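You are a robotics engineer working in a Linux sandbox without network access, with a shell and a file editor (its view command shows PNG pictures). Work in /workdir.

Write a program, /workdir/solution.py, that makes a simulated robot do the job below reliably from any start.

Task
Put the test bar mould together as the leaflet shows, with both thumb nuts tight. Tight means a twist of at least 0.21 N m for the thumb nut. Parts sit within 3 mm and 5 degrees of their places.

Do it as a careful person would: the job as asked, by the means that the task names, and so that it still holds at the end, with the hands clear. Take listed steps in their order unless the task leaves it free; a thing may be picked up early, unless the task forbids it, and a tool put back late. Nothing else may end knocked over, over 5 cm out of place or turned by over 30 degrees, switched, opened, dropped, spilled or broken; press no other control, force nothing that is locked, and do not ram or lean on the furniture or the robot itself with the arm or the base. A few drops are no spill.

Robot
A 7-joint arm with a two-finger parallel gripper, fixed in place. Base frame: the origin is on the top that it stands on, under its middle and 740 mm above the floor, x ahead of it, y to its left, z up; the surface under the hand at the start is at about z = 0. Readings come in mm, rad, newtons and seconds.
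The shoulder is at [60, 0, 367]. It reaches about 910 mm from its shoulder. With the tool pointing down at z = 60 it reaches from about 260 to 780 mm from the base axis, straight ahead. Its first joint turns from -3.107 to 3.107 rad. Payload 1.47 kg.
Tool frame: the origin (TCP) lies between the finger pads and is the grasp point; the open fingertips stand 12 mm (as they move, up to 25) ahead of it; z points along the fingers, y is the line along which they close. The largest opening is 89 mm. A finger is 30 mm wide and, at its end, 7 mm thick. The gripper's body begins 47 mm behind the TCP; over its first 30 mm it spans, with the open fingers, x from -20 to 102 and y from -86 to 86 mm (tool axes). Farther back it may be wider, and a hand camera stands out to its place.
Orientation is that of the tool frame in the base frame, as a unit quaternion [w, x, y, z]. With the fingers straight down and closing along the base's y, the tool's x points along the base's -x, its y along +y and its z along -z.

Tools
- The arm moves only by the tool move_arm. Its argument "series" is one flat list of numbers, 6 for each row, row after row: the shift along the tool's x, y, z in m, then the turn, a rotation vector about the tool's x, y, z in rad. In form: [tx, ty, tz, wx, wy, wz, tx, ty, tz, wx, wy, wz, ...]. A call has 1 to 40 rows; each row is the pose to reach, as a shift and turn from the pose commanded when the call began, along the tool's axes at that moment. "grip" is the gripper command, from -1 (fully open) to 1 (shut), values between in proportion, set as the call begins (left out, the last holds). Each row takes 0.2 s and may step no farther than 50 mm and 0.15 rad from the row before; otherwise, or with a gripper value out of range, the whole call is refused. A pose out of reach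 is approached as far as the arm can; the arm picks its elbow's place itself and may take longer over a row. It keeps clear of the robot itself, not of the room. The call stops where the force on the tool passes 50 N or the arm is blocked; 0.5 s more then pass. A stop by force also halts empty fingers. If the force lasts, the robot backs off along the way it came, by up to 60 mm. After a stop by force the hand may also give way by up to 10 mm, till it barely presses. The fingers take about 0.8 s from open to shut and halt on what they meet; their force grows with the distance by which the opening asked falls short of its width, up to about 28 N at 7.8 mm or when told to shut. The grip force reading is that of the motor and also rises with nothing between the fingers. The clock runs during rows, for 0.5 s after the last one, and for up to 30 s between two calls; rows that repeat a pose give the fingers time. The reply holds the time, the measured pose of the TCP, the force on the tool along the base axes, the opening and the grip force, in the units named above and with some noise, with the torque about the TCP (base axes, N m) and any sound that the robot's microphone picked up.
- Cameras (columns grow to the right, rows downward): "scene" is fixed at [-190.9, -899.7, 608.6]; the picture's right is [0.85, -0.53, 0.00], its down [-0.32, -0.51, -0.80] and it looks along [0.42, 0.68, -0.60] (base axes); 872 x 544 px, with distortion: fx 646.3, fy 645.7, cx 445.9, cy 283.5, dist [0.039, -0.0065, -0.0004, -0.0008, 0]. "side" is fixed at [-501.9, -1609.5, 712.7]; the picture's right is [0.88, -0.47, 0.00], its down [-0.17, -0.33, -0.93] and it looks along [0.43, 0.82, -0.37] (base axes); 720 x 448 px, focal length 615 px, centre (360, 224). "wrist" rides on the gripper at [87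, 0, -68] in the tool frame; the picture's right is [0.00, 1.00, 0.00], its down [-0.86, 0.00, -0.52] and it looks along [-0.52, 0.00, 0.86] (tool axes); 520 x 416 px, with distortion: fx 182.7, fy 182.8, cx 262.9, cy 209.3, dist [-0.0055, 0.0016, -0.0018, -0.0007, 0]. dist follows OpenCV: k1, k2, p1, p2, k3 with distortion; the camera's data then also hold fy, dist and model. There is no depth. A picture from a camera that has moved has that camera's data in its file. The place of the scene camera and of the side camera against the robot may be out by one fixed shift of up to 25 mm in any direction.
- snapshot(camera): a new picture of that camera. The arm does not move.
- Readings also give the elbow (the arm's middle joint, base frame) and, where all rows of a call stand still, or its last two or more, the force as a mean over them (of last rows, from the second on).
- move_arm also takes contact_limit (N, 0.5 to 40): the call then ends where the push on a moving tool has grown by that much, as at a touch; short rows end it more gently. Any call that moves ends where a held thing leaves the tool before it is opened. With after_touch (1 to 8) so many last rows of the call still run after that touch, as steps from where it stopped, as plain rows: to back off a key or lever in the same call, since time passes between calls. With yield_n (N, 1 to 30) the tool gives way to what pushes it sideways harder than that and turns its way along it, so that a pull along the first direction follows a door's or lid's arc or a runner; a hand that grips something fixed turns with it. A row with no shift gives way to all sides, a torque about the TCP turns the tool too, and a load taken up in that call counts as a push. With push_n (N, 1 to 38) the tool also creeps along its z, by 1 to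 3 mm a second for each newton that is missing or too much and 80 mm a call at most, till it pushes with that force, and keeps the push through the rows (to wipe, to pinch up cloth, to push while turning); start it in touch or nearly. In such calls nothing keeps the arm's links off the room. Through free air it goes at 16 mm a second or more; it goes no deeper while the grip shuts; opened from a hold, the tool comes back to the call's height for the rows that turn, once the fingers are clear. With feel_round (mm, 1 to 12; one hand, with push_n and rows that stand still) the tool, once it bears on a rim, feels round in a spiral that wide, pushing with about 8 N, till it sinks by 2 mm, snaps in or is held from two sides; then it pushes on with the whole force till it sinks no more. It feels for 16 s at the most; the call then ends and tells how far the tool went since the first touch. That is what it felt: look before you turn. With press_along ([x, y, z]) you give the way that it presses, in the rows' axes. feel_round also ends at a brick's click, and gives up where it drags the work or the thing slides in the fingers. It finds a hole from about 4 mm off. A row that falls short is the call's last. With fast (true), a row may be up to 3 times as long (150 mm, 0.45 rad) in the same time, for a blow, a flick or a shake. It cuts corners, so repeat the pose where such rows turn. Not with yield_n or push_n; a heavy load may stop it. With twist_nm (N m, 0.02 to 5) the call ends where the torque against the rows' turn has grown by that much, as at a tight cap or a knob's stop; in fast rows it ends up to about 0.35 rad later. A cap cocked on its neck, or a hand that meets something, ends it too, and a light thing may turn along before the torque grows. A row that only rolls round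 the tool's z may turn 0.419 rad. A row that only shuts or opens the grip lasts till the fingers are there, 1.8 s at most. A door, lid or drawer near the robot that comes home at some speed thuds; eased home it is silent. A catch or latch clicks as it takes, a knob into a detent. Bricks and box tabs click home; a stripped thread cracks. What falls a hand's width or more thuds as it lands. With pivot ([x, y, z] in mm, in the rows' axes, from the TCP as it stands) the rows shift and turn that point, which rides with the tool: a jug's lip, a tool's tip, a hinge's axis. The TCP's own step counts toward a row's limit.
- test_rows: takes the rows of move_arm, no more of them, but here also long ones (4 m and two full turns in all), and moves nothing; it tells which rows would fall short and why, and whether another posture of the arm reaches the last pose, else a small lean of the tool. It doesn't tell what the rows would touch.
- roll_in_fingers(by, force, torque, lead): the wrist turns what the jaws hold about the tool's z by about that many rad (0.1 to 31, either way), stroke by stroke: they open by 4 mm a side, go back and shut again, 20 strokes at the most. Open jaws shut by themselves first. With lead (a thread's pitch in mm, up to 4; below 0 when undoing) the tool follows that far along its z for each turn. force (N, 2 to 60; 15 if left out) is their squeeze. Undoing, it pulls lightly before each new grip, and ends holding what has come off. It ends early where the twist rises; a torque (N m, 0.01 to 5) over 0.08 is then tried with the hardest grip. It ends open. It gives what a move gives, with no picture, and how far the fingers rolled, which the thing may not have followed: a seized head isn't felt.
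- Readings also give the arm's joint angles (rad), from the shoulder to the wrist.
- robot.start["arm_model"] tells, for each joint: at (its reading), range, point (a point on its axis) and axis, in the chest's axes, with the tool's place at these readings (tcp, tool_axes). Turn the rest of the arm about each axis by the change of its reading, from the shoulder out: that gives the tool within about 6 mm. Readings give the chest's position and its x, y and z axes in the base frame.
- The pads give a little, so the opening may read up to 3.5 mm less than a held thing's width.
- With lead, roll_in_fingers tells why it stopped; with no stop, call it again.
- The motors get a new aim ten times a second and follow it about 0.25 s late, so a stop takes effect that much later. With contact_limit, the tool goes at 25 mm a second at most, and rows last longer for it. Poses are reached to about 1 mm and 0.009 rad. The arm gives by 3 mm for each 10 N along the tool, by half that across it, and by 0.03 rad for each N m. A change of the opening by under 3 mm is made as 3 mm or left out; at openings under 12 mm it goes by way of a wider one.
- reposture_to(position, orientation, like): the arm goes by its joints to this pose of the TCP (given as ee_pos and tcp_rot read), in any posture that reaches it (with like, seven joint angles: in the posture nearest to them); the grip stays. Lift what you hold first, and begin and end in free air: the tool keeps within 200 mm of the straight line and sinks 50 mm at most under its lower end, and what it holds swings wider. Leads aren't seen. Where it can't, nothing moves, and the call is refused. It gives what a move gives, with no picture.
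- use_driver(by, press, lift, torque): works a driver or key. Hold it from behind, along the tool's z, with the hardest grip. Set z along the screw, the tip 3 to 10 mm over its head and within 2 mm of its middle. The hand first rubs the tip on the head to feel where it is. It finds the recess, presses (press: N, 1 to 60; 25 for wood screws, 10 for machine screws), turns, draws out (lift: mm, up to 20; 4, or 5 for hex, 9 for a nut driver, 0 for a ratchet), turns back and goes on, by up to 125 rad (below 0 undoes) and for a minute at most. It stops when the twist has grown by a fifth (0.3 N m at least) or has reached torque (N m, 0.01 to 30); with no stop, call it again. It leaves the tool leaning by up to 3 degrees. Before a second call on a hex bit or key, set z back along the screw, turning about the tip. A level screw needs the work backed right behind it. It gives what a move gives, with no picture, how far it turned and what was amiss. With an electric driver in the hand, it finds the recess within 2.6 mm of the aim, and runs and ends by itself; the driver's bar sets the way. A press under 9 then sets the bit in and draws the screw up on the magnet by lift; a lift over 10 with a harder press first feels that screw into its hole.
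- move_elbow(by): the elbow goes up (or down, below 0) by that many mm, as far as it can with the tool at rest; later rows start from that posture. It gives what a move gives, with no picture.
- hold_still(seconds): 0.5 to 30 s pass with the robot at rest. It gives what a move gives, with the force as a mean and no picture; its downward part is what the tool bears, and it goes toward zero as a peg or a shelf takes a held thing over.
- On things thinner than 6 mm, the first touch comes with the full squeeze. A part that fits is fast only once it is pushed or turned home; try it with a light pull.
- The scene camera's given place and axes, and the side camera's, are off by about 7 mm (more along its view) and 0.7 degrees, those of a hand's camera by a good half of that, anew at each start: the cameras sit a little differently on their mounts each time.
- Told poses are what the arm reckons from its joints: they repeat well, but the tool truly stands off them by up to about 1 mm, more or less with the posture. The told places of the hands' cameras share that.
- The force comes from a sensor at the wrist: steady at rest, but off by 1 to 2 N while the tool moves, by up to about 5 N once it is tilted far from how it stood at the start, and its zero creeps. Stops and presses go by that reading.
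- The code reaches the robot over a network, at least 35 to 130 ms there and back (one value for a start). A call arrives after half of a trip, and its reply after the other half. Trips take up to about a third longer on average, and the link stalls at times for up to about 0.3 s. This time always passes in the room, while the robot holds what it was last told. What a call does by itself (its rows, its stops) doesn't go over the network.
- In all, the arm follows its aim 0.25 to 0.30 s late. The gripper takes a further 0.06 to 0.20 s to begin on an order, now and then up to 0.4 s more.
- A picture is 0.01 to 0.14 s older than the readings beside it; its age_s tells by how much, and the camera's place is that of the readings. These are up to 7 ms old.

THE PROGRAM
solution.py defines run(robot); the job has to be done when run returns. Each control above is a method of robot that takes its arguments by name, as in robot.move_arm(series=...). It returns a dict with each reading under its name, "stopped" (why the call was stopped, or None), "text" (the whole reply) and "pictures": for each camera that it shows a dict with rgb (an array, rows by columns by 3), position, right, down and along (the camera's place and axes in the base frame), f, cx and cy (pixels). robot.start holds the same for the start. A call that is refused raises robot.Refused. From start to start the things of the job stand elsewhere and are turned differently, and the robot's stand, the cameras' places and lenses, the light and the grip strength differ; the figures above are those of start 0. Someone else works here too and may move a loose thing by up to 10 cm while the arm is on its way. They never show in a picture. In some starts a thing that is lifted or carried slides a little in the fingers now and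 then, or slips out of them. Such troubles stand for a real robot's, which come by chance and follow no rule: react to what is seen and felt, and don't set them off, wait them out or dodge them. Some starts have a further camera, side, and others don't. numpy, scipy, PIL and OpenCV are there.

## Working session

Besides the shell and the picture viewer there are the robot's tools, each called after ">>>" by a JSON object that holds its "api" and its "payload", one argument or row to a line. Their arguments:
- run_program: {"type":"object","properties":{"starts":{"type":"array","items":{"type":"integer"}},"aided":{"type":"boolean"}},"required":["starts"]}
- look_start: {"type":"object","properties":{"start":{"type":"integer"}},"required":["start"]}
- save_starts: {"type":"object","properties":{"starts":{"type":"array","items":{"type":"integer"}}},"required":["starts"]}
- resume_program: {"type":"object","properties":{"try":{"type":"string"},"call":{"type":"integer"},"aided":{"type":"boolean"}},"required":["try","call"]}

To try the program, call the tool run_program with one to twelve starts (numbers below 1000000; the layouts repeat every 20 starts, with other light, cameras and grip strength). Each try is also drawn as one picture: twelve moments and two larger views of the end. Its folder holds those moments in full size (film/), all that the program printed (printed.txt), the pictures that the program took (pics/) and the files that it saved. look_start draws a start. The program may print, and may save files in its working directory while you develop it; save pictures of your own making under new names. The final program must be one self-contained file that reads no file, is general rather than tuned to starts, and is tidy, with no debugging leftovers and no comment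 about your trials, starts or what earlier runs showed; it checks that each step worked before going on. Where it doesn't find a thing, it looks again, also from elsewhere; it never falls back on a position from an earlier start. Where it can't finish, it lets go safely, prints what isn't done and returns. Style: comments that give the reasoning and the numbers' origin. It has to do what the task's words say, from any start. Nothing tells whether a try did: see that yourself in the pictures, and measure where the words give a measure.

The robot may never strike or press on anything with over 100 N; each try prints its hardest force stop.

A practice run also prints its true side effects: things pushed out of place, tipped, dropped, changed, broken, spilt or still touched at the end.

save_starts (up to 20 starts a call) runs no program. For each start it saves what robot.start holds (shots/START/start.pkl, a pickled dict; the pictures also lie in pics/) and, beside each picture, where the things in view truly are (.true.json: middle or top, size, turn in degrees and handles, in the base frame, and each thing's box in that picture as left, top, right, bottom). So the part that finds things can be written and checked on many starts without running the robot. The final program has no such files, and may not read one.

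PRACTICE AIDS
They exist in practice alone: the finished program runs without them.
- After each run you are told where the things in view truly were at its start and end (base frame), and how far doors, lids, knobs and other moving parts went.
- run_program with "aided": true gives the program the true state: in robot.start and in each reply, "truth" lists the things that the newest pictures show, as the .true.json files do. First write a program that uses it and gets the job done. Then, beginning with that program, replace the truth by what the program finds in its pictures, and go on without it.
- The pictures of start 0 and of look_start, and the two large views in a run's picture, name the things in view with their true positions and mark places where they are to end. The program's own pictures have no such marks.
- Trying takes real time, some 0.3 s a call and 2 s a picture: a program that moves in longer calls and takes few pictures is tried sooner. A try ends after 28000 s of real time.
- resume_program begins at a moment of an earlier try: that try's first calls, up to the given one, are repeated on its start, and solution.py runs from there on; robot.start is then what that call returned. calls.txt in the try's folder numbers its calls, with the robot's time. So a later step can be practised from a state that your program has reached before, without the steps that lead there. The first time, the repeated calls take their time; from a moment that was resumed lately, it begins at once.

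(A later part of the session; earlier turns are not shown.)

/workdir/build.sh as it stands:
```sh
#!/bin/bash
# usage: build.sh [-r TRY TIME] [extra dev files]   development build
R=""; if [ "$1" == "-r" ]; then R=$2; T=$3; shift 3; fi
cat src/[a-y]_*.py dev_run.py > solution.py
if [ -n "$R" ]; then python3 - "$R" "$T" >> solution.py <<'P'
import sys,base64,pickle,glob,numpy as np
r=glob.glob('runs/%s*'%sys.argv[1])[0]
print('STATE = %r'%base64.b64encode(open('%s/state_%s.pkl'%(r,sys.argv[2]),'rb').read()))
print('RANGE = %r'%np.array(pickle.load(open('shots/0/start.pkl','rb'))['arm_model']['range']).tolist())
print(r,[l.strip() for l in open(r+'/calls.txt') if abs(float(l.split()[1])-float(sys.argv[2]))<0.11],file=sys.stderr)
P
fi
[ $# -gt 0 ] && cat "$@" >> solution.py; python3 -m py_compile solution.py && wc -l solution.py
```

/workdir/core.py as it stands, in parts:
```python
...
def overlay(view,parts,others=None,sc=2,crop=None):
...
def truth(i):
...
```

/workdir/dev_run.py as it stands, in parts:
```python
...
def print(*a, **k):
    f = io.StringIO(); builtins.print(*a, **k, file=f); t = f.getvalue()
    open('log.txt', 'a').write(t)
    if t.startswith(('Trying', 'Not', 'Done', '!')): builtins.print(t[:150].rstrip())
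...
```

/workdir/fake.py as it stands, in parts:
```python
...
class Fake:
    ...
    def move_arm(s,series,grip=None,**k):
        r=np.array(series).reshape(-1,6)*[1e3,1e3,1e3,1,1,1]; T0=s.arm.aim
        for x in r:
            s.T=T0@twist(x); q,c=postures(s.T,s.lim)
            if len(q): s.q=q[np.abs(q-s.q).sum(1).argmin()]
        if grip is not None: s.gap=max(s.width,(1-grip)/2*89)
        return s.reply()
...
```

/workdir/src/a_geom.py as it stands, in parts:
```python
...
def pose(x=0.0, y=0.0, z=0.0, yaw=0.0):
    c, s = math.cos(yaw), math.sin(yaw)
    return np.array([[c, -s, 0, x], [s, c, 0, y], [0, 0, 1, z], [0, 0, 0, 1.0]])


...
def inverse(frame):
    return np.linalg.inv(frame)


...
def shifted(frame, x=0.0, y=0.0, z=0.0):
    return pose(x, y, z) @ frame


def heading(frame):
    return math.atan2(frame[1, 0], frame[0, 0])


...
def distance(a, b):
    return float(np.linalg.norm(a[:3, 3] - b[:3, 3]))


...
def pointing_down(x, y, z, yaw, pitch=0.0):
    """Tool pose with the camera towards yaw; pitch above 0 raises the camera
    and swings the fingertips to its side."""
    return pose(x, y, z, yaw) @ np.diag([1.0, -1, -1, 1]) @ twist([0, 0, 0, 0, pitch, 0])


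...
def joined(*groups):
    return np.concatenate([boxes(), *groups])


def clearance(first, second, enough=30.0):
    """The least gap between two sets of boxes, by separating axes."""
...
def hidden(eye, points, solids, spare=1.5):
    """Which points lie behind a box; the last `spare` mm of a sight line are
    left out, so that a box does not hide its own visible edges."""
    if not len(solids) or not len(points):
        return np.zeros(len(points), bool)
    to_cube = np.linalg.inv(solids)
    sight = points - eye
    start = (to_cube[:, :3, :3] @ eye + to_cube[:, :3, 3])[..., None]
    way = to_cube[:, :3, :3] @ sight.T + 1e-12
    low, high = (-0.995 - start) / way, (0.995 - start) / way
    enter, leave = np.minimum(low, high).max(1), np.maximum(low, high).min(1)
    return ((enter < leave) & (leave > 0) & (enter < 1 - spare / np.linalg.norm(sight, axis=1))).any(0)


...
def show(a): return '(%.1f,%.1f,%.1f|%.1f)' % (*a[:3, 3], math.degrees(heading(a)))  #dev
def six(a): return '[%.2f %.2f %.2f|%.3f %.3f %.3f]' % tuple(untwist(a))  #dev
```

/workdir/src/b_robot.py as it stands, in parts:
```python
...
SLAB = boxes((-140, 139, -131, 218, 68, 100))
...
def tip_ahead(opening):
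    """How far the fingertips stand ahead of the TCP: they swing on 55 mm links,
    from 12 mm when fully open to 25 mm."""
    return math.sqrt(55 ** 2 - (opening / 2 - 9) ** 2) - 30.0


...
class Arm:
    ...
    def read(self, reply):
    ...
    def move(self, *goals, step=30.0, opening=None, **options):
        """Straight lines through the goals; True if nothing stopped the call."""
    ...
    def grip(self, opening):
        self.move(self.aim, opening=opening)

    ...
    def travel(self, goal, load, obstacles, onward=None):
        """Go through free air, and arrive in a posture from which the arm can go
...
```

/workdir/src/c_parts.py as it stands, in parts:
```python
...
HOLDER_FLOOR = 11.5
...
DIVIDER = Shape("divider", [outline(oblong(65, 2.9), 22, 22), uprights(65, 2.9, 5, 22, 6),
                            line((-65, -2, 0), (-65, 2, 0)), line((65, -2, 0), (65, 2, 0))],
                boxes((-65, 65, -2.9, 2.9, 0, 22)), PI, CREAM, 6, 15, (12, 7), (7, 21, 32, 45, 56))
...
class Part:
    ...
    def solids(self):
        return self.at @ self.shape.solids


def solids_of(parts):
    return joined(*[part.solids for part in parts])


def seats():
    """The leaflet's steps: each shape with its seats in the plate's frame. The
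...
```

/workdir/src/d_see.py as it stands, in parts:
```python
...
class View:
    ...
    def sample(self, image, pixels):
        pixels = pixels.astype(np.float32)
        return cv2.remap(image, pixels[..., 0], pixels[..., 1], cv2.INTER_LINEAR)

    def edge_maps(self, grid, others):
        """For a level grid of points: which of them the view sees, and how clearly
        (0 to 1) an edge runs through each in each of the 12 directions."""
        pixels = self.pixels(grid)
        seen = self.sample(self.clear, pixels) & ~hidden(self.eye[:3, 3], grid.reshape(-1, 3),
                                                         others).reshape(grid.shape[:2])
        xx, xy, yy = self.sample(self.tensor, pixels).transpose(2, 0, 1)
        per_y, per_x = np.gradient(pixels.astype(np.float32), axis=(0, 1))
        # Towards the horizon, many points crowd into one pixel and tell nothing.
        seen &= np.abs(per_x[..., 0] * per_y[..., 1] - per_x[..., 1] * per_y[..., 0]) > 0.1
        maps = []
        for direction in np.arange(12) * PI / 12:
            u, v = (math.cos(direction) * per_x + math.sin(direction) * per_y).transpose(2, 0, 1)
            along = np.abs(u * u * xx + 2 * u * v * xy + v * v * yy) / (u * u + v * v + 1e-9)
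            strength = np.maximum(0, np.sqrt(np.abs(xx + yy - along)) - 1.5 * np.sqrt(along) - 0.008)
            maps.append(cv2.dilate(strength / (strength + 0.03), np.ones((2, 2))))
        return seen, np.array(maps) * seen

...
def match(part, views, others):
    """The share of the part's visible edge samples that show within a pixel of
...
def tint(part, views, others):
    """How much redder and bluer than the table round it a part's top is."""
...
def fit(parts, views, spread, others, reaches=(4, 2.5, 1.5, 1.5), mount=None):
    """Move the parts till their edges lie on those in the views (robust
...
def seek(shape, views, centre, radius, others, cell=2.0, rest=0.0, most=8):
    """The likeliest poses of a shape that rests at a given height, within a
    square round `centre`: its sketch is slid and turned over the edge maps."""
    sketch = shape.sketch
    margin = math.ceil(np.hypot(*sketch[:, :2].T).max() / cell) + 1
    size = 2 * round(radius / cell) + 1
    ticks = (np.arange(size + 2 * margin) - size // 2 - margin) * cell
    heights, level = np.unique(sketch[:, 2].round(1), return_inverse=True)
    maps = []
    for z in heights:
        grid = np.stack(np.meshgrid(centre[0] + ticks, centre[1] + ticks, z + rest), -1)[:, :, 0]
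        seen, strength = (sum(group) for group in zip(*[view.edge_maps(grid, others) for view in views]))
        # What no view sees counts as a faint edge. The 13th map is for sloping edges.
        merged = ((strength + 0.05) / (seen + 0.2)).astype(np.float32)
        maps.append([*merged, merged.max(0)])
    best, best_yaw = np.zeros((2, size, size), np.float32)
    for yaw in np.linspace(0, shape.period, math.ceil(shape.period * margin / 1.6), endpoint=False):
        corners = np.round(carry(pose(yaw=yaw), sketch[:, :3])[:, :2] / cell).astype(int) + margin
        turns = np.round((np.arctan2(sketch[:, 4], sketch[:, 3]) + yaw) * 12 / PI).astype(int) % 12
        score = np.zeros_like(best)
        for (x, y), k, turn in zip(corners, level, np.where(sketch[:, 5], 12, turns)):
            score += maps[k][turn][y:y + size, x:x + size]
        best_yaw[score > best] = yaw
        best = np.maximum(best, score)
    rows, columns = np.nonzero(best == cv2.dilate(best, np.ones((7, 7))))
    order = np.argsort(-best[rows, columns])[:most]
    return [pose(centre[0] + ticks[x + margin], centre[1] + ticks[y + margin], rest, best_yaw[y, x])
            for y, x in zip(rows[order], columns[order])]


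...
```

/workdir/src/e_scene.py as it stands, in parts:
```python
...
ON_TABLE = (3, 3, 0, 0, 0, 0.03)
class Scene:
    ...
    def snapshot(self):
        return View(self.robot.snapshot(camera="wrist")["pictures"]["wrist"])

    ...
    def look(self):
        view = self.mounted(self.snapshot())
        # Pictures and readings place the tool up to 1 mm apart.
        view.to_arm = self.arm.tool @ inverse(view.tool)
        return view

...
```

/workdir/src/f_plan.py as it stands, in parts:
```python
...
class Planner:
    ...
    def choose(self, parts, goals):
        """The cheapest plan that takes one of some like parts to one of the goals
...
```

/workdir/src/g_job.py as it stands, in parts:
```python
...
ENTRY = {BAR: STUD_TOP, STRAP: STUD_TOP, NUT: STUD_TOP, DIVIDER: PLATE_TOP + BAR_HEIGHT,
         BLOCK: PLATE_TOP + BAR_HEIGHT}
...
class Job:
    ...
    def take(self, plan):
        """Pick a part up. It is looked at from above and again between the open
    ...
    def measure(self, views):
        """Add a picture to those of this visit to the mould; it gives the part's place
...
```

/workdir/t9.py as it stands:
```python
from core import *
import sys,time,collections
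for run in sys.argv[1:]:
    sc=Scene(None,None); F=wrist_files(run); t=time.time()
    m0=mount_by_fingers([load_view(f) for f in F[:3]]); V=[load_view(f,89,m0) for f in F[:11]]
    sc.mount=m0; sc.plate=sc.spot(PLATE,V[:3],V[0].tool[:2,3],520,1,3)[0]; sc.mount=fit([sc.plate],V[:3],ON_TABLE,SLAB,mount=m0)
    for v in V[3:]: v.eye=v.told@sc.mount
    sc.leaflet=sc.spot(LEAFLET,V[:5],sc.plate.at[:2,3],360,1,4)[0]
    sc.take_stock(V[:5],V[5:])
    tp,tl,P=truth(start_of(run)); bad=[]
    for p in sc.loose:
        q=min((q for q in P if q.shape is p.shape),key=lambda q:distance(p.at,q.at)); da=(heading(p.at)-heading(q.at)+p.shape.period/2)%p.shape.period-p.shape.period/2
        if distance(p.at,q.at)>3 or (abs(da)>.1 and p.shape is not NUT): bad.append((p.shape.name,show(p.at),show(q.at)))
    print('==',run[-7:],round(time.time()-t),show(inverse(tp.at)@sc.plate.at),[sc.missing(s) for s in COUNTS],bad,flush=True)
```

```bash
cd /workdir && python3 - <<'E'
p='src/a_geom.py'; s=open(p).read()
s=s.replace('''        return np.zeros(len(points), bool)
    to_cube''','''        return np.zeros(len(points), bool)
    if len(points) > 2000:  # in pieces, to spare memory
        return np.concatenate([hidden(eye, points[k:k + 2000], solids, spare) for k in range(0, len(points), 2000)])
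    to_cube''')
open(p,'w').write(s)
p='src/d_see.py'; s=open(p).read()
s=s.replace('''        seen = self.sample(self.clear, pixels) & ~hidden(self.eye[:3, 3], grid.reshape(-1, 3),
                                                         others).reshape(grid.shape[:2])
''','''        seen = self.sample(self.clear, pixels) > 0
''')
s=s.replace('''per_y[..., 0]) > 0.1
''','''per_y[..., 0]) > 0.1
        seen[seen] = ~hidden(self.eye[:3, 3], grid[seen], others)
''')
s=s.replace("return seen, np.array(maps) * seen","return seen, np.array(maps, np.float32) * seen")
s=s.replace('''        seen, strength = (sum(group) for group in zip(*[view.edge_maps(grid, others) for view in views]))
''','''        seen = strength = 0
        for view in views:
            sees, shows = view.edge_maps(grid, others)
            seen, strength = seen + sees, strength + shows
''')
open(p,'w').write(s)
E
python3 - <<'E'
import resource,sys,time
sys.argv=['x','/workdir/runs/019_start8']
exec(open('/workdir/t9.py').read())
print(resource.getrusage(0).ru_maxrss/1e3)
print([show(p.at) for p in sc.loose if p.shape is DIVIDER])
_,_,P=truth(8)
D=[p for p in P if p.shape is DIVIDER]
for p in D:
    fit([p],V[5:],ON_TABLE,SLAB); o=joined(SLAB,solids_of(q for q in D if q is not p)); print(show(p.at),match(p,V[5:],o),tint(p,V[5:],o))
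cv2.imwrite('/workdir/v/a.png',np.vstack([np.hstack([overlay(v,D,sc=1) for v in V[5+k:8+k]]) for k in (0,3)]))
E
cat > dev_x.py <<'E'

def run(robot):
    job=Job(robot); arm=job.arm; sc=job.scene; np.set_printoptions(precision=1,suppress=True)
    shape,seat=[(s,a) for s,pl in seats() for a in sorted(pl,key=lambda at:(sc.plate.at@at)[0,3]) if not any(k is s and distance(at,a)<5 for k,at in sc.placed)][0]
    arm.grip(shape.opening); plan=job.planner.choose([p for p in sc.loose if p.shape is shape],[(0,seat)]); job.take(plan); goal=plan.goal
    over=pose(z=ENTRY[shape]+5-goal[2,3])@goal; views=[]
    job.travel(sc.plate.at@shifted(goal,x=-goal[0,3])@job.hold,False); plate=job.measure(views); job.travel(plate@goal@job.hold)
    for mode,dx,dy in [('feel',0,0),('feel',2,0),('feel',-2,0),('feel',0,2),('feel',0,-2),('feel',2.5,2.5),('yield',0,0),('yield',.7,0),('yield',0,-.7),('hard',0,0),('hard',.7,0),('hard',0,-.7)]:
        arm.move(plate@over@job.hold,step=10); plate=job.measure(views); nudge=pose(dx,dy)
        arm.move(plate@pose(z=-2)@over@nudge@job.hold); target=plate@goal@nudge@job.hold; t=job.robot.time
        rel=lambda: six(inverse(plate@goal)@arm.tool@inverse(job.hold))
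        down=(arm.aim[:3,:3].T@[0,0,-1]).tolist()
        if mode=='hard': arm.move(shifted(target,z=-1.5),step=2,contact_limit=14)
        else:
            arm.move(shifted(target,z=-1.5),step=2,contact_limit=5)
            print('!',mode,dx,dy,rel())
            o=dict(feel_round=4) if mode=='feel' else dict(yield_n=3)
            arm.read(job.robot.move_arm(series=[0]*6*(3 if mode=='feel' else 15),push_n=12,press_along=down,**o)); arm.aim=arm.tool
        print('!  ->',mode,rel(),arm.force,'%.1fs'%(job.robot.time-t)); print(arm.stopped,arm.text[:400])
        arm.move(shifted(arm.aim,z=ENTRY[shape]+5-(arm.aim@inverse(job.hold))[2,3]),step=4)
E
./build.sh -r 019_start7 62.2 dev_x.py
```

```text
pins [-72.1 -51.6]
mount [-3.32 -1.13 1.19|-0.001 0.003 0.004] plate (382.1,-42.1,0.0|-45.0) [0, 1, 0, 0, 0]
== _start8 15 (0.2,-0.0,0.0|0.0) [0, 1, 0, 0, 0] []
346.52
['(518.0,-183.2,11.5|115.2)', '(576.0,-156.1,11.5|115.3)', '(547.0,-169.6,11.5|115.2)', '(605.0,-142.4,11.5|115.4)']
(518.0,-183.2,11.5|-64.8) (np.float64(0.956252029963902), 224) [-0.019  0.054]
(547.0,-169.5,11.5|-64.8) (np.float64(0.9440379443469348), 222) [-0.028  0.067]
(576.0,-156.0,11.5|-64.6) (np.float64(0.9472377569605616), 239) [-0.03   0.063]
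(605.0,-142.3,11.5|-64.6) (np.float64(0.8944373497596154), 195) [-0.032  0.057]
(634.2,-128.8,11.5|-64.7) (np.float64(0.8799550673540901), 204) [-0.033  0.053]
1323 solution.pyruns/019_start7 ['39 62.2 s reposture_to', '40 62.3 s snapshot']
```

>>> {"api": "resume_program", "payload": {
  "try": "019_start7",
  "call": 40,
  "aided": true
}}

```text
start 7: the program ran to its end; ended at 254 s after 89 calls; force stops 0; side effects: mould comb1 is still touched; picture: runs/020_start7/film.png
truly, at the start (base frame, mm): slotted end bar middle [201.0, 229.0, 11.0], turned -85.0 degrees; clamp strap middle [236.0, 371.0, 5.0], turned -82.0 degrees; slotted end bar middle [204.0, 306.0, 11.0], turned -86.0 degrees; clamp strap middle [165.0, 439.0, 5.0], turned -96.0 degrees; divider strip middle [247.0, -137.0, 23.0], turned -130.0 degrees; divider strip middle [272.0, -157.0, 23.0], turned -130.0 degrees; divider strip middle [296.0, -178.0, 23.0], turned -130.0 degrees; divider strip middle [321.0, -198.0, 23.0], turned -130.0 degrees; divider strip middle [345.0, -219.0, 23.0], turned -130.0 degrees; stop block middle [134.0, -262.0, 19.0], turned -124.0 degrees; stop block middle [121.0, -318.0, 19.0], turned -93.0 degrees; stop block middle [187.0, -319.0, 19.0], turned -94.0 degrees; thumb nut middle [107.0, -372.0, 9.0], turned -114.0 degrees; thumb nut middle [224.0, -405.0, 9.0], turned -64.0 degrees; leaflet middle [514.0, -75.0, 133.0], turned -91.0 degrees; divider holder middle [296.0, -178.0, 10.0], turned -130.0 degrees
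truly, at the end (base frame, mm): slotted end bar middle [201.0, 229.0, 11.0], turned -85.0 degrees; clamp strap middle [236.0, 371.0, 5.0], turned -82.0 degrees; slotted end bar middle [238.0, -28.0, 80.0], turned -90.0 degrees; clamp strap middle [165.0, 439.0, 5.0], turned -96.0 degrees; divider strip middle [247.0, -137.0, 23.0], turned -130.0 degrees; divider strip middle [272.0, -157.0, 23.0], turned -130.0 degrees; divider strip middle [296.0, -178.0, 23.0], turned -130.0 degrees; divider strip middle [321.0, -198.0, 23.0], turned -130.0 degrees; divider strip middle [345.0, -219.0, 23.0], turned -130.0 degrees; stop block middle [134.0, -262.0, 19.0], turned -124.0 degrees; stop block middle [121.0, -318.0, 19.0], turned -93.0 degrees; stop block middle [187.0, -319.0, 19.0], turned -94.0 degrees; thumb nut middle [107.0, -372.0, 9.0], turned -114.0 degrees; thumb nut middle [224.0, -405.0, 9.0], turned -64.0 degrees; mould base plate middle [240.0, 50.0, 33.0], turned -90.0 degrees; divider holder middle [296.0, -178.0, 10.0], turned -130.0 degrees
! feel 0 0 [0.20 -0.71 31.37|-0.001 -0.002 -0.003]
!  -> feel [-2.31 -1.02 -0.10|0.009 0.006 -0.029] [ -0.8 -14.   -5.4] 23.2s
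! feel 2 0 [0.72 2.50 48.69|0.005 0.004 -0.030]
!  -> feel [1.30 0.49 32.59|0.003 0.061 -0.018] [ 0.9 -1.  -4.3] 6.0s
! feel -2 0 [-1.95 0.18 48.76|-0.000 0.001 -0.003]
!  -> feel [-0.55 0.06 1.45|0.002 0.007 -0.003] [-0.5 -0.9 -2.9] 6.9s
! feel 0 2 [0.05 1.31 42.63|0.000 -0.000 0.003]
!  -> feel [-0.49 -0.16 1.55|-0.005 0.002 -0.005] [ 1.3  1.3 -3.1] 20.2s
! feel 0 -2 [-0.17 -1.98 48.74|-0.003 0.003 0.001]
!  -> feel [-0.56 -0.71 1.83|-0.001 0.005 -0.008] [-0.1 -0.9 -2.9] 6.0s
! feel 2.5 2.5 [2.85 2.83 48.68|-0.003 0.007 0.005]
!  -> feel [0.32 0.13 1.61|-0.008 0.002 -0.005] [-0.3 -1.1 -3.1] 10.8s
! yield 0 0 [0.16 -0.06 2.50|0.001 -0.002 0.000]
!  -> yield [0.16 -0.08 2.10|-0.004 -0.002 -0.003] [-3.2 -0.6 10.2] 10.3s
! yield 0.7 0 [0.60 0.12 37.84|0.006 -0.000 0.008]
!  -> yield [1.01 0.04 2.23|0.000 -0.000 -0.002] [-2.5  2.8 11.3] 5.7s
! yield 0 -0.7 [-0.90 -0.55 48.63|0.007 0.011 -0.005]
!  -> yield [-0.55 0.00 4.43|0.007 0.011 -0.003] [ 0.5 -0.8 -3. ] 4.7s
!  -> hard [-0.06 0.17 2.55|-0.001 0.001 -0.002] [ 0.1 -1.  -2.7] 6.7s
!  -> hard [0.22 -0.46 1.38|-0.002 0.002 0.002] [-2.1 -0.8  7.7] 6.6s
!  -> hard [-0.17 -0.70 2.39|-0.001 -0.007 -0.004] [ 1.3 -0.2 -2.7] 6.6s
```

```bash
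cd /workdir && python3 - <<'E'
import resource,sys,time
sys.argv=['x','/workdir/runs/019_start8']
exec(open('/workdir/t9.py').read())
print(show(sc.leaflet.at), tl and show(tl.at))
_,_,P=truth(8)
D=[p for p in P if p.shape is DIVIDER]
sc.loose=[p for p in sc.loose if p.shape is not DIVIDER]
o=joined(SLAB,sc.solids())
print([round(clearance(p.solids,o),1) for p in D])
print([show(a) for a in seek(DIVIDER,V[5:],sc.plate.at[:2,3],620,o,2,HOLDER_FLOOR,32)])
E
```

```text
pins [-72.1 -51.6]
mount [-3.32 -1.13 1.19|-0.001 0.003 0.004] plate (382.1,-42.1,0.0|-45.0) [0, 1, 0, 0, 0]
== _start8 16 (0.2,-0.0,0.0|0.0) [0, 1, 0, 0, 0] []
(633.9,66.9,0.0|-40.4) None
[29.3, 30.0, 30.0, 30.0, 30.0]
['(78.1,551.9,11.5|45.7)', '(520.1,-184.1,11.5|115.5)', '(66.1,539.9,11.5|45.7)', '(50.1,525.9,11.5|45.7)', '(548.1,-170.1,11.5|115.5)', '(-25.9,447.9,11.5|45.7)', '(-211.9,357.9,11.5|163.9)', '(832.1,-608.1,11.5|115.5)', '(848.1,-646.1,11.5|115.5)', '(938.1,93.9,11.5|51.0)', '(844.1,-636.1,11.5|115.5)', '(840.1,-626.1,11.5|115.5)', '(926.1,79.9,11.5|48.4)', '(970.1,131.9,11.5|48.4)', '(978.1,141.9,11.5|51.0)', '(1002.1,169.9,11.5|51.0)', '(578.1,-154.1,11.5|115.5)', '(-195.9,279.9,11.5|43.0)', '(-181.9,293.9,11.5|45.7)', '(608.1,-142.1,11.5|115.5)', '(-173.9,571.9,11.5|48.4)', '(964.1,-392.1,11.5|45.7)', '(-165.9,307.9,11.5|45.7)', '(-237.9,-376.1,11.5|45.7)', '(418.1,-526.1,11.5|134.3)', '(386.1,-496.1,11.5|134.3)', '(552.1,-660.1,11.5|134.3)', '(780.1,-568.1,11.5|45.7)', '(772.1,-576.1,11.5|45.7)', '(856.1,-2.1,11.5|51.0)', '(478.1,-586.1,11.5|134.3)', '(490.1,-598.1,11.5|134.3)']
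```

```bash
cd /workdir && grep -A1 '^!  ->' runs/020_start7/log.txt | grep -v '^!' | grep -v '^--' | cut -c1-330; grep -E '^hand' runs/020_start7/log.txt | cut -c1-150
```

```text
None time_s: 104.1
stopped in row 3: it sank and bears again, or is held from two sides; the commanded pose is now the measured one time_s: 115.5
stopped in row 3: it sank and bears again, or is held from two sides; the commanded pose is now the measured one time_s: 125.9
stopped in row 3: it sank and bears again, or is held from two sides; the commanded pose is now the measured one time_s: 151.3
stopped in row 3: it sank and bears again, or is held from two sides; the commanded pose is now the measured one time_s: 162.5
stopped in row 3: it sank and bears again, or is held from two sides; the commanded pose is now the measured one time_s: 178.6
None time_s: 194.2
None time_s: 205.1
None time_s: 214.9
stopped in row 6: the force on the tool changed by as much as was asked; the commanded pose now lies on the row's line, as far along as the tool got time_s: 226.9
None time_s: 238.7
stopped in row 6: the force on the tool changed by as much as was asked; the commanded pose now lies on the row's line, as far along as the tool got time_s: 250.7
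hand [1.32 -0.39 1.03|-0.000 -0.001 -0.001] 0.96 119 plate [-0.02 -0.09 -0.68|0.005 0.000 0.009] 0.96 138
hand [0.14 -0.01 0.08|-0.000 -0.001 -0.000] 0.98 119 plate [-0.12 -0.11 -0.33|0.003 0.004 0.008] 0.86 106
hand [1.90 0.14 1.84|-0.001 -0.012 0.006] 0.97 117 plate [-0.40 -0.87 -0.35|0.007 0.004 -0.000] 0.97 108
hand [-0.17 -0.15 0.12|-0.000 0.035 -0.003] 0.96 117 plate [-0.34 0.19 -0.14|0.006 0.003 0.007] 0.81 104
hand [0.08 -0.01 0.20|-0.000 0.001 -0.001] 0.97 117 plate [0.23 -0.48 -0.27|0.006 0.009 0.006] 0.80 105
hand [0.46 0.02 1.09|-0.000 0.005 0.002] 0.97 116 plate [-0.09 -0.24 -0.16|0.002 0.006 0.006] 0.85 104
hand [0.04 0.01 0.23|-0.001 -0.003 -0.000] 0.97 116 plate [0.04 -0.56 -0.27|0.005 0.008 0.002] 0.85 104
hand [-0.04 -0.05 0.12|-0.001 0.003 -0.001] 0.99 116 plate [-0.10 -0.16 -0.14|0.004 0.007 0.007] 0.79 105
hand [-0.04 0.02 0.06|-0.000 0.006 0.000] 0.96 116 plate [0.19 -0.39 -0.26|0.005 0.009 0.005] 0.86 103
hand [0.07 -0.02 0.12|-0.000 0.005 -0.002] 0.95 116 plate [0.28 -0.11 -0.28|0.003 0.009 0.006] 0.84 102
hand [-0.04 0.00 -0.02|-0.000 0.000 0.000] 0.96 116 plate [0.10 0.04 -0.31|0.004 0.008 0.003] 0.85 104
hand [-0.10 0.01 -0.02|-0.000 0.001 0.000] 0.96 116 plate [-0.35 0.04 -0.21|0.004 0.002 0.006] 0.81 104
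hand [0.01 -0.00 0.00|-0.000 0.003 0.000] 0.98 116 plate [0.05 0.08 -0.17|0.001 0.009 0.000] 0.94 104
```

```bash
cd /workdir && cat > dev_x.py <<'E'

def run(robot):
    job=Job(robot); arm=job.arm; sc=job.scene; np.set_printoptions(precision=2,suppress=True)
    print('!',show(arm.tool),arm.joints)
    arm.move(shifted(arm.aim,z=-12),step=1,contact_limit=3); print('!',show(arm.tool),arm.force,arm.stopped)
    for k in range(6):
        r=job.robot.roll_in_fingers(by=25,force=15,torque=0.3,lead=1.0); arm.read(r); arm.aim=arm.tool
        print('!',show(arm.tool),arm.opening,arm.force,arm.torque,r['time_s'],[t['centre'] for t in r.get('truth',{}).get('things',[]) if 'nut' in t['name']] if isinstance(r.get('truth'),dict) else '')
        builtins.print(r['stopped'],'|',[l for l in r['text'].split('\n') if ':' not in l[:18]], [k for k in r if k not in robot.start])
        if r['stopped']: break
    sc.look()
E
./build.sh -r 019_start13 448.6 dev_x.py
```

```text
1314 solution.pyruns/019_start13 ['360 448.6 s move_arm']
```

>>> {"api": "resume_program", "payload": {
  "try": "019_start13",
  "call": 360,
  "aided": true
}}

```text
start 13: the program ran to its end; ended at 470 s after 3 calls; force stops 0; side effects: none; picture: runs/021_start13/film.png
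truly, at the start (base frame, mm): slotted end bar middle [193.0, -182.0, 11.0], turned -100.0 degrees; clamp strap middle [197.0, -16.0, 5.0], turned -90.0 degrees; slotted end bar middle [197.0, -93.0, 11.0], turned -87.0 degrees; clamp strap middle [307.0, 50.0, 5.0], turned -82.0 degrees; divider strip middle [170.0, -560.0, 23.0], turned -88.0 degrees; divider strip middle [202.0, -559.0, 23.0], turned -88.0 degrees; divider strip middle [233.0, -558.0, 23.0], turned -88.0 degrees; divider strip middle [265.0, -557.0, 23.0], turned -88.0 degrees; divider strip middle [297.0, -556.0, 23.0], turned -88.0 degrees; stop block middle [66.0, -715.0, 19.0], turned -88.0 degrees; stop block middle [247.0, -696.0, 19.0], turned -87.0 degrees; stop block middle [405.0, -709.0, 19.0], turned -61.0 degrees; thumb nut middle [124.0, -712.0, 9.0], turned -86.0 degrees; thumb nut middle [166.0, -772.0, 9.0], turned -103.0 degrees; mould base plate middle [240.0, -350.0, 33.0], turned -90.0 degrees; divider holder middle [233.0, -558.0, 10.0], turned -88.0 degrees
truly, at the end (base frame, mm): slotted end bar middle [240.0, -427.0, 29.0], turned -90.0 degrees; clamp strap middle [241.0, -273.0, 45.0], turned -90.0 degrees; slotted end bar middle [241.0, -273.0, 29.0], turned 90.0 degrees; clamp strap middle [240.0, -428.0, 45.0], turned -90.0 degrees; divider strip middle [267.0, -351.0, 29.0], turned -90.0 degrees; divider strip middle [240.0, -351.0, 29.0], turned 90.0 degrees; divider strip middle [188.0, -350.0, 29.0], turned -90.0 degrees; divider strip middle [214.0, -350.0, 29.0], turned -90.0 degrees; divider strip middle [293.0, -351.0, 29.0], turned -90.0 degrees; stop block middle [201.0, -391.0, 37.0], turned -90.0 degrees; stop block middle [227.0, -365.0, 37.0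], turned 0.0 degrees; stop block middle [254.0, -341.0, 37.0], turned 0.0 degrees; thumb nut middle [240.0, -427.0, 65.0], turned 97.0 degrees; thumb nut middle [166.0, -772.0, 9.0], turned -103.0 degrees; mould base plate middle [240.0, -350.0, 33.0], turned -90.0 degrees; divider holder middle [233.0, -558.0, 10.0], turned -88.0 degrees
! (240.2,-426.2,96.6|-60.1) [-1.15  0.37 -0.02  2.4   0.09  0.23 -0.2 ]
! (239.9,-426.1,96.2|-60.1) [-0.2  0.6  0.3] stopped in row 3: the force on the tool changed by as much as was asked; the commanded pose now lies on t
! (235.3,-423.4,100.1|-90.8) 0.0 [0.5 0.6 0.4] [-0.06  0.06  0.  ] 470.2
the grip shut on nothing | [] ['mean force', 'fingers rolled', 'strokes']
```

```bash
cd /workdir && cat runs/021_start13/calls.txt | tail -4; ls runs/021_start13/pics runs/021_start13/film; python3 - <<'E'
import cv2,glob,numpy as np
F=sorted(glob.glob('/workdir/runs/021_start13/film/*'))
print(F[-3:])
w=cv2.imread(sorted(glob.glob('/workdir/runs/021_start13/pics/*wrist.png'))[-1])
cv2.imwrite('/workdir/v/a.png',cv2.resize(w,None,fx=2,fy=2,interpolation=cv2.INTER_CUBIC))
E
```

```text
360 448.6 s move_arm
361 449.8 s move_arm
362 470.2 s roll_in_fingers
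363 470.3 s snapshot
runs/021_start13/film:
00_0s.png
01_23s.png
02_45s.png
03_68s.png
04_117s.png
05_142s.png
06_179s.png
07_210s.png
08_263s.png
09_326s.png
10_384s.png
11_470s.png

runs/021_start13/pics:
403_wrist.json
403_wrist.png
['/workdir/runs/021_start13/film/09_326s.png', '/workdir/runs/021_start13/film/10_384s.png', '/workdir/runs/021_start13/film/11_470s.png']
```

View /workdir/v/a.png

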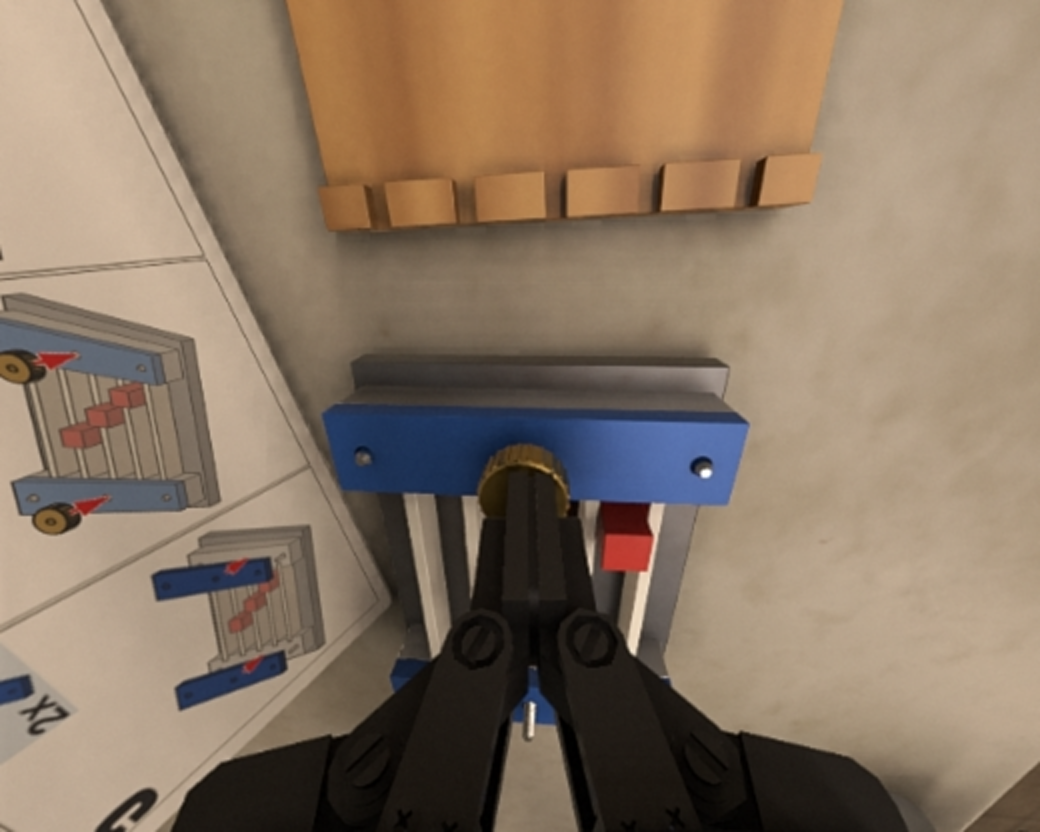

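```bash
cd /workdir && tail -9 runs/019_start13/log.txt | cut -c1-160; tail -8 runs/019_start0/log.txt | cut -c1-160; cat > dev_x.py <<'E'

def run(robot):
    job=Job(robot); arm=job.arm; sc=job.scene; np.set_printoptions(precision=2,suppress=True)
    nut=arm.tool@inverse(job.hold)
    def tr():
        t=job.robot.snapshot(camera='wrist')['truth']; t=t['things'] if isinstance(t,dict) else t
        return [(x['centre'],x['yaw']) for x in t if 'nut' in x['name'] and x['centre'][2]>40]
    arm.move(shifted(arm.aim,z=-12),step=1,contact_limit=3); print('!',show(arm.tool),arm.force,tr())
    arm.grip(44); 
    up=pointing_down(*nut[:2,3],nut[2,3]+3+tip_ahead(27),heading(arm.aim)); arm.move(up,step=3); print('!',show(arm.tool),arm.force,tr())
    for k in range(14):
        r=job.robot.roll_in_fingers(by=2.5 if k<3 else 6,force=15,torque=0.3,lead=1.5); arm.read(r); arm.aim=arm.tool
        print('!',show(arm.tool),arm.opening,arm.force,r['time_s'],r['fingers rolled'],r['strokes'],tr(),r['stopped'])
        if r['stopped']: break
    builtins.print(r['text'])
E
./build.sh -r 019_start0 469.5 dev_x.py
```

```text
== thumb nut @428.8 
plan 0.2 (124.1,-713.1,-0.0|-91.0) [-1.67 0.00 -32.78|0.000 0.150 0.000] (77.0,0.0,65.0|30.0) 0
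confirm 1.00 38 [-0.67 -0.19 -0.00|0.000 -0.000 -0.000] 2
confirm 0.93 41 [-0.77 -0.14 -0.00|0.000 -0.000 0.000] 2
grip 28.1 [-0.1  0.3  0.5] [0.59 -0.83 0.66|-0.001 -0.004 0.003]
hand [-0.06 -0.56 -0.24|0.000 -0.002 0.000] 0.97 31 plate [0.36 0.34 0.85|-0.001 0.003 -0.001] 0.91 298
hand [0.03 -0.02 0.06|0.000 0.000 0.000] 0.97 32 plate [0.35 0.26 0.76|-0.001 0.003 -0.002] 0.82 243
down short -1.2 [0.1 0.5 0.5] [-0.16 0.14 -1.21|-0.003 -0.001 0.002] False
== nut down @448.6 
plan 0.1 (194.6,-651.9,-0.0|149.6) [0.00 0.00 -30.82|0.000 0.000 0.000] (-77.0,0.0,65.0|-30.0) 0
confirm 0.89 39 [-0.53 0.86 -0.00|0.000 -0.000 0.000] 2
confirm 0.97 40 [0.12 0.32 -0.00|-0.000 -0.000 -0.000] 2
grip 27.5 [0.1 0.3 0.4] [0.08 0.44 0.63|-0.002 -0.001 0.003]
hand [-0.28 0.01 -0.50|-0.000 -0.021 -0.000] 0.83 31 plate [0.00 -0.39 0.44|-0.005 -0.002 -0.000] 0.92 289
hand [-0.15 -0.05 -0.25|-0.000 -0.005 -0.000] 0.93 31 plate [0.09 -0.59 0.12|-0.009 -0.003 -0.001] 0.90 198
down short -1.2 [ 0.1  0.4 -0.3] [0.67 0.57 -1.16|-0.002 -0.003 -0.001] False
== nut down @469.5 
1318 solution.pyruns/019_start0 ['389 469.5 s move_arm']
```

>>> {"api": "resume_program", "payload": {
  "try": "019_start0",
  "call": 389,
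  "aided": true
}}

```text
start 0: the program ran to its end; ended at 683 s after 23 calls; force stops 0; side effects: none; picture: runs/022_start0/film.png
truly, at the start (base frame, mm): slotted end bar middle [190.0, -66.0, 11.0], turned -88.0 degrees; clamp strap middle [366.0, 59.0, 5.0], turned -90.0 degrees; slotted end bar middle [243.0, -5.0, 11.0], turned -89.0 degrees; clamp strap middle [321.0, 147.0, 5.0], turned -98.0 degrees; divider strip middle [261.0, -468.0, 23.0], turned -82.0 degrees; divider strip middle [293.0, -463.0, 23.0], turned -82.0 degrees; divider strip middle [325.0, -459.0, 23.0], turned -82.0 degrees; divider strip middle [356.0, -454.0, 23.0], turned -82.0 degrees; divider strip middle [388.0, -450.0, 23.0], turned -82.0 degrees; stop block middle [199.0, -500.0, 19.0], turned -119.0 degrees; stop block middle [139.0, -530.0, 19.0], turned -117.0 degrees; stop block middle [241.0, -569.0, 19.0], turned -57.0 degrees; thumb nut middle [195.0, -652.0, 9.0], turned -110.0 degrees; thumb nut middle [356.0, -587.0, 9.0], turned -82.0 degrees; mould base plate middle [240.0, -250.0, 33.0], turned -90.0 degrees; divider holder middle [325.0, -459.0, 10.0], turned -82.0 degrees
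truly, at the end (base frame, mm): slotted end bar middle [241.0, -327.0, 29.0], turned -90.0 degrees; clamp strap middle [241.0, -173.0, 45.0], turned -90.0 degrees; slotted end bar middle [241.0, -172.0, 29.0], turned 90.0 degrees; clamp strap middle [241.0, -327.0, 45.0], turned -90.0 degrees; divider strip middle [214.0, -250.0, 29.0], turned -90.0 degrees; divider strip middle [241.0, -250.0, 29.0], turned -90.0 degrees; divider strip middle [267.0, -250.0, 29.0], turned -90.0 degrees; divider strip middle [293.0, -250.0, 29.0], turned -90.0 degrees; divider strip middle [189.0, -249.0, 29.0], turned 90.0 degrees; stop block middle [201.0, -289.0, 37.0], turned 0.0 degrees; stop block middle [253.0, -241.0, 37.0], turned -90.0 degrees; stop block middle [227.0, -264.0, 37.0], turned 180.0 degrees; thumb nut middle [240.0, -173.0, 59.0], turned -101.0 degrees; thumb nut middle [356.0, -587.0, 9.0], turned -82.0 degrees; mould base plate middle [240.0, -250.0, 33.0], turned -90.0 degrees; divider holder middle [325.0, -459.0, 10.0], turned -82.0 degrees
! (240.1,-174.4,93.3|-120.2) [-0.2  0.6  0.3] [([240.0, -174.0, 72.0], -19.0)]
! (240.5,-174.6,91.1|-120.1) [-0.1  0.4  0.1] [([240.0, -173.0, 65.0], -11.0)]
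! (239.6,-173.6,90.6|-141.9) 39.6 [0.1 0.6 0. ] 488.7 2.496 2 [([240.0, -173.0, 65.0], -151.0)] None
! (239.1,-173.7,90.2|-164.3) 42.0 [-0.1  0.7  0. ] 504.8 2.496 2 [([240.0, -173.0, 64.0], 65.0)] None
! (239.5,-173.4,90.0|173.9) 42.5 [0.  0.2 0.5] 520.1 2.496 2 [([240.0, -173.0, 64.0], -73.0)] None
! (238.7,-173.7,89.2|-169.8) 39.2 [-0.5  0.5  0.3] 547.9 6.004 3 [([240.0, -173.0, 63.0], -56.0)] None
! (239.5,-173.4,88.6|-153.9) 39.2 [-0.2  0.4  0.3] 575.2 6.004 3 [([240.0, -173.0, 62.0], -41.0)] None
! (239.3,-173.5,88.4|-137.5) 39.2 [-0.1  0.4  0.1] 602.5 6.004 3 [([240.0, -173.0, 61.0], -24.0)] None
! (239.2,-173.8,87.9|-121.6) 39.2 [-0.2  0.5  0.1] 630.6 6.004 3 [([240.0, -173.0, 60.0], -8.0)] None
! (239.4,-173.6,86.8|-105.5) 39.2 [-0.5  0.3  0.3] 658.5 6.004 3 [([240.0, -173.0, 59.0], 8.0)] None
! (239.4,-173.2,86.6|11.1) 39.2 [-0.4  0.7  0.4] 682.7 1.745 3 [([240.0, -173.0, 59.0], -101.0)] the twist at the wrist rose to the torque asked for
time_s: 682.7
ee_pos: [239.4, -173.2, 86.6]
tcp_rot: [0.004, 0.995, 0.097, -0.004]
force: [-0.4, 0.7, 0.4]
mean force: [-0.43, 0.64, 0.49]
torque: [-0.11, -0.03, 0.0]
finger_gap: 39.2
grasp_force: 0.0
joint angles: [-0.443, -0.019, -0.351, 3.014, -0.129, 0.147, -0.862]
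elbow: [91.1, -35.0, 660.9]
chest position: [0.2, 0.0, 367.1]
chest axes: [[1.0, 0.0, 0.0], [0.0, 1.0, 0.0], [0.0, 0.0, 1.0]]
fingers rolled: 1.745
strokes: 3
stopped: the twist at the wrist rose to the torque asked for
```

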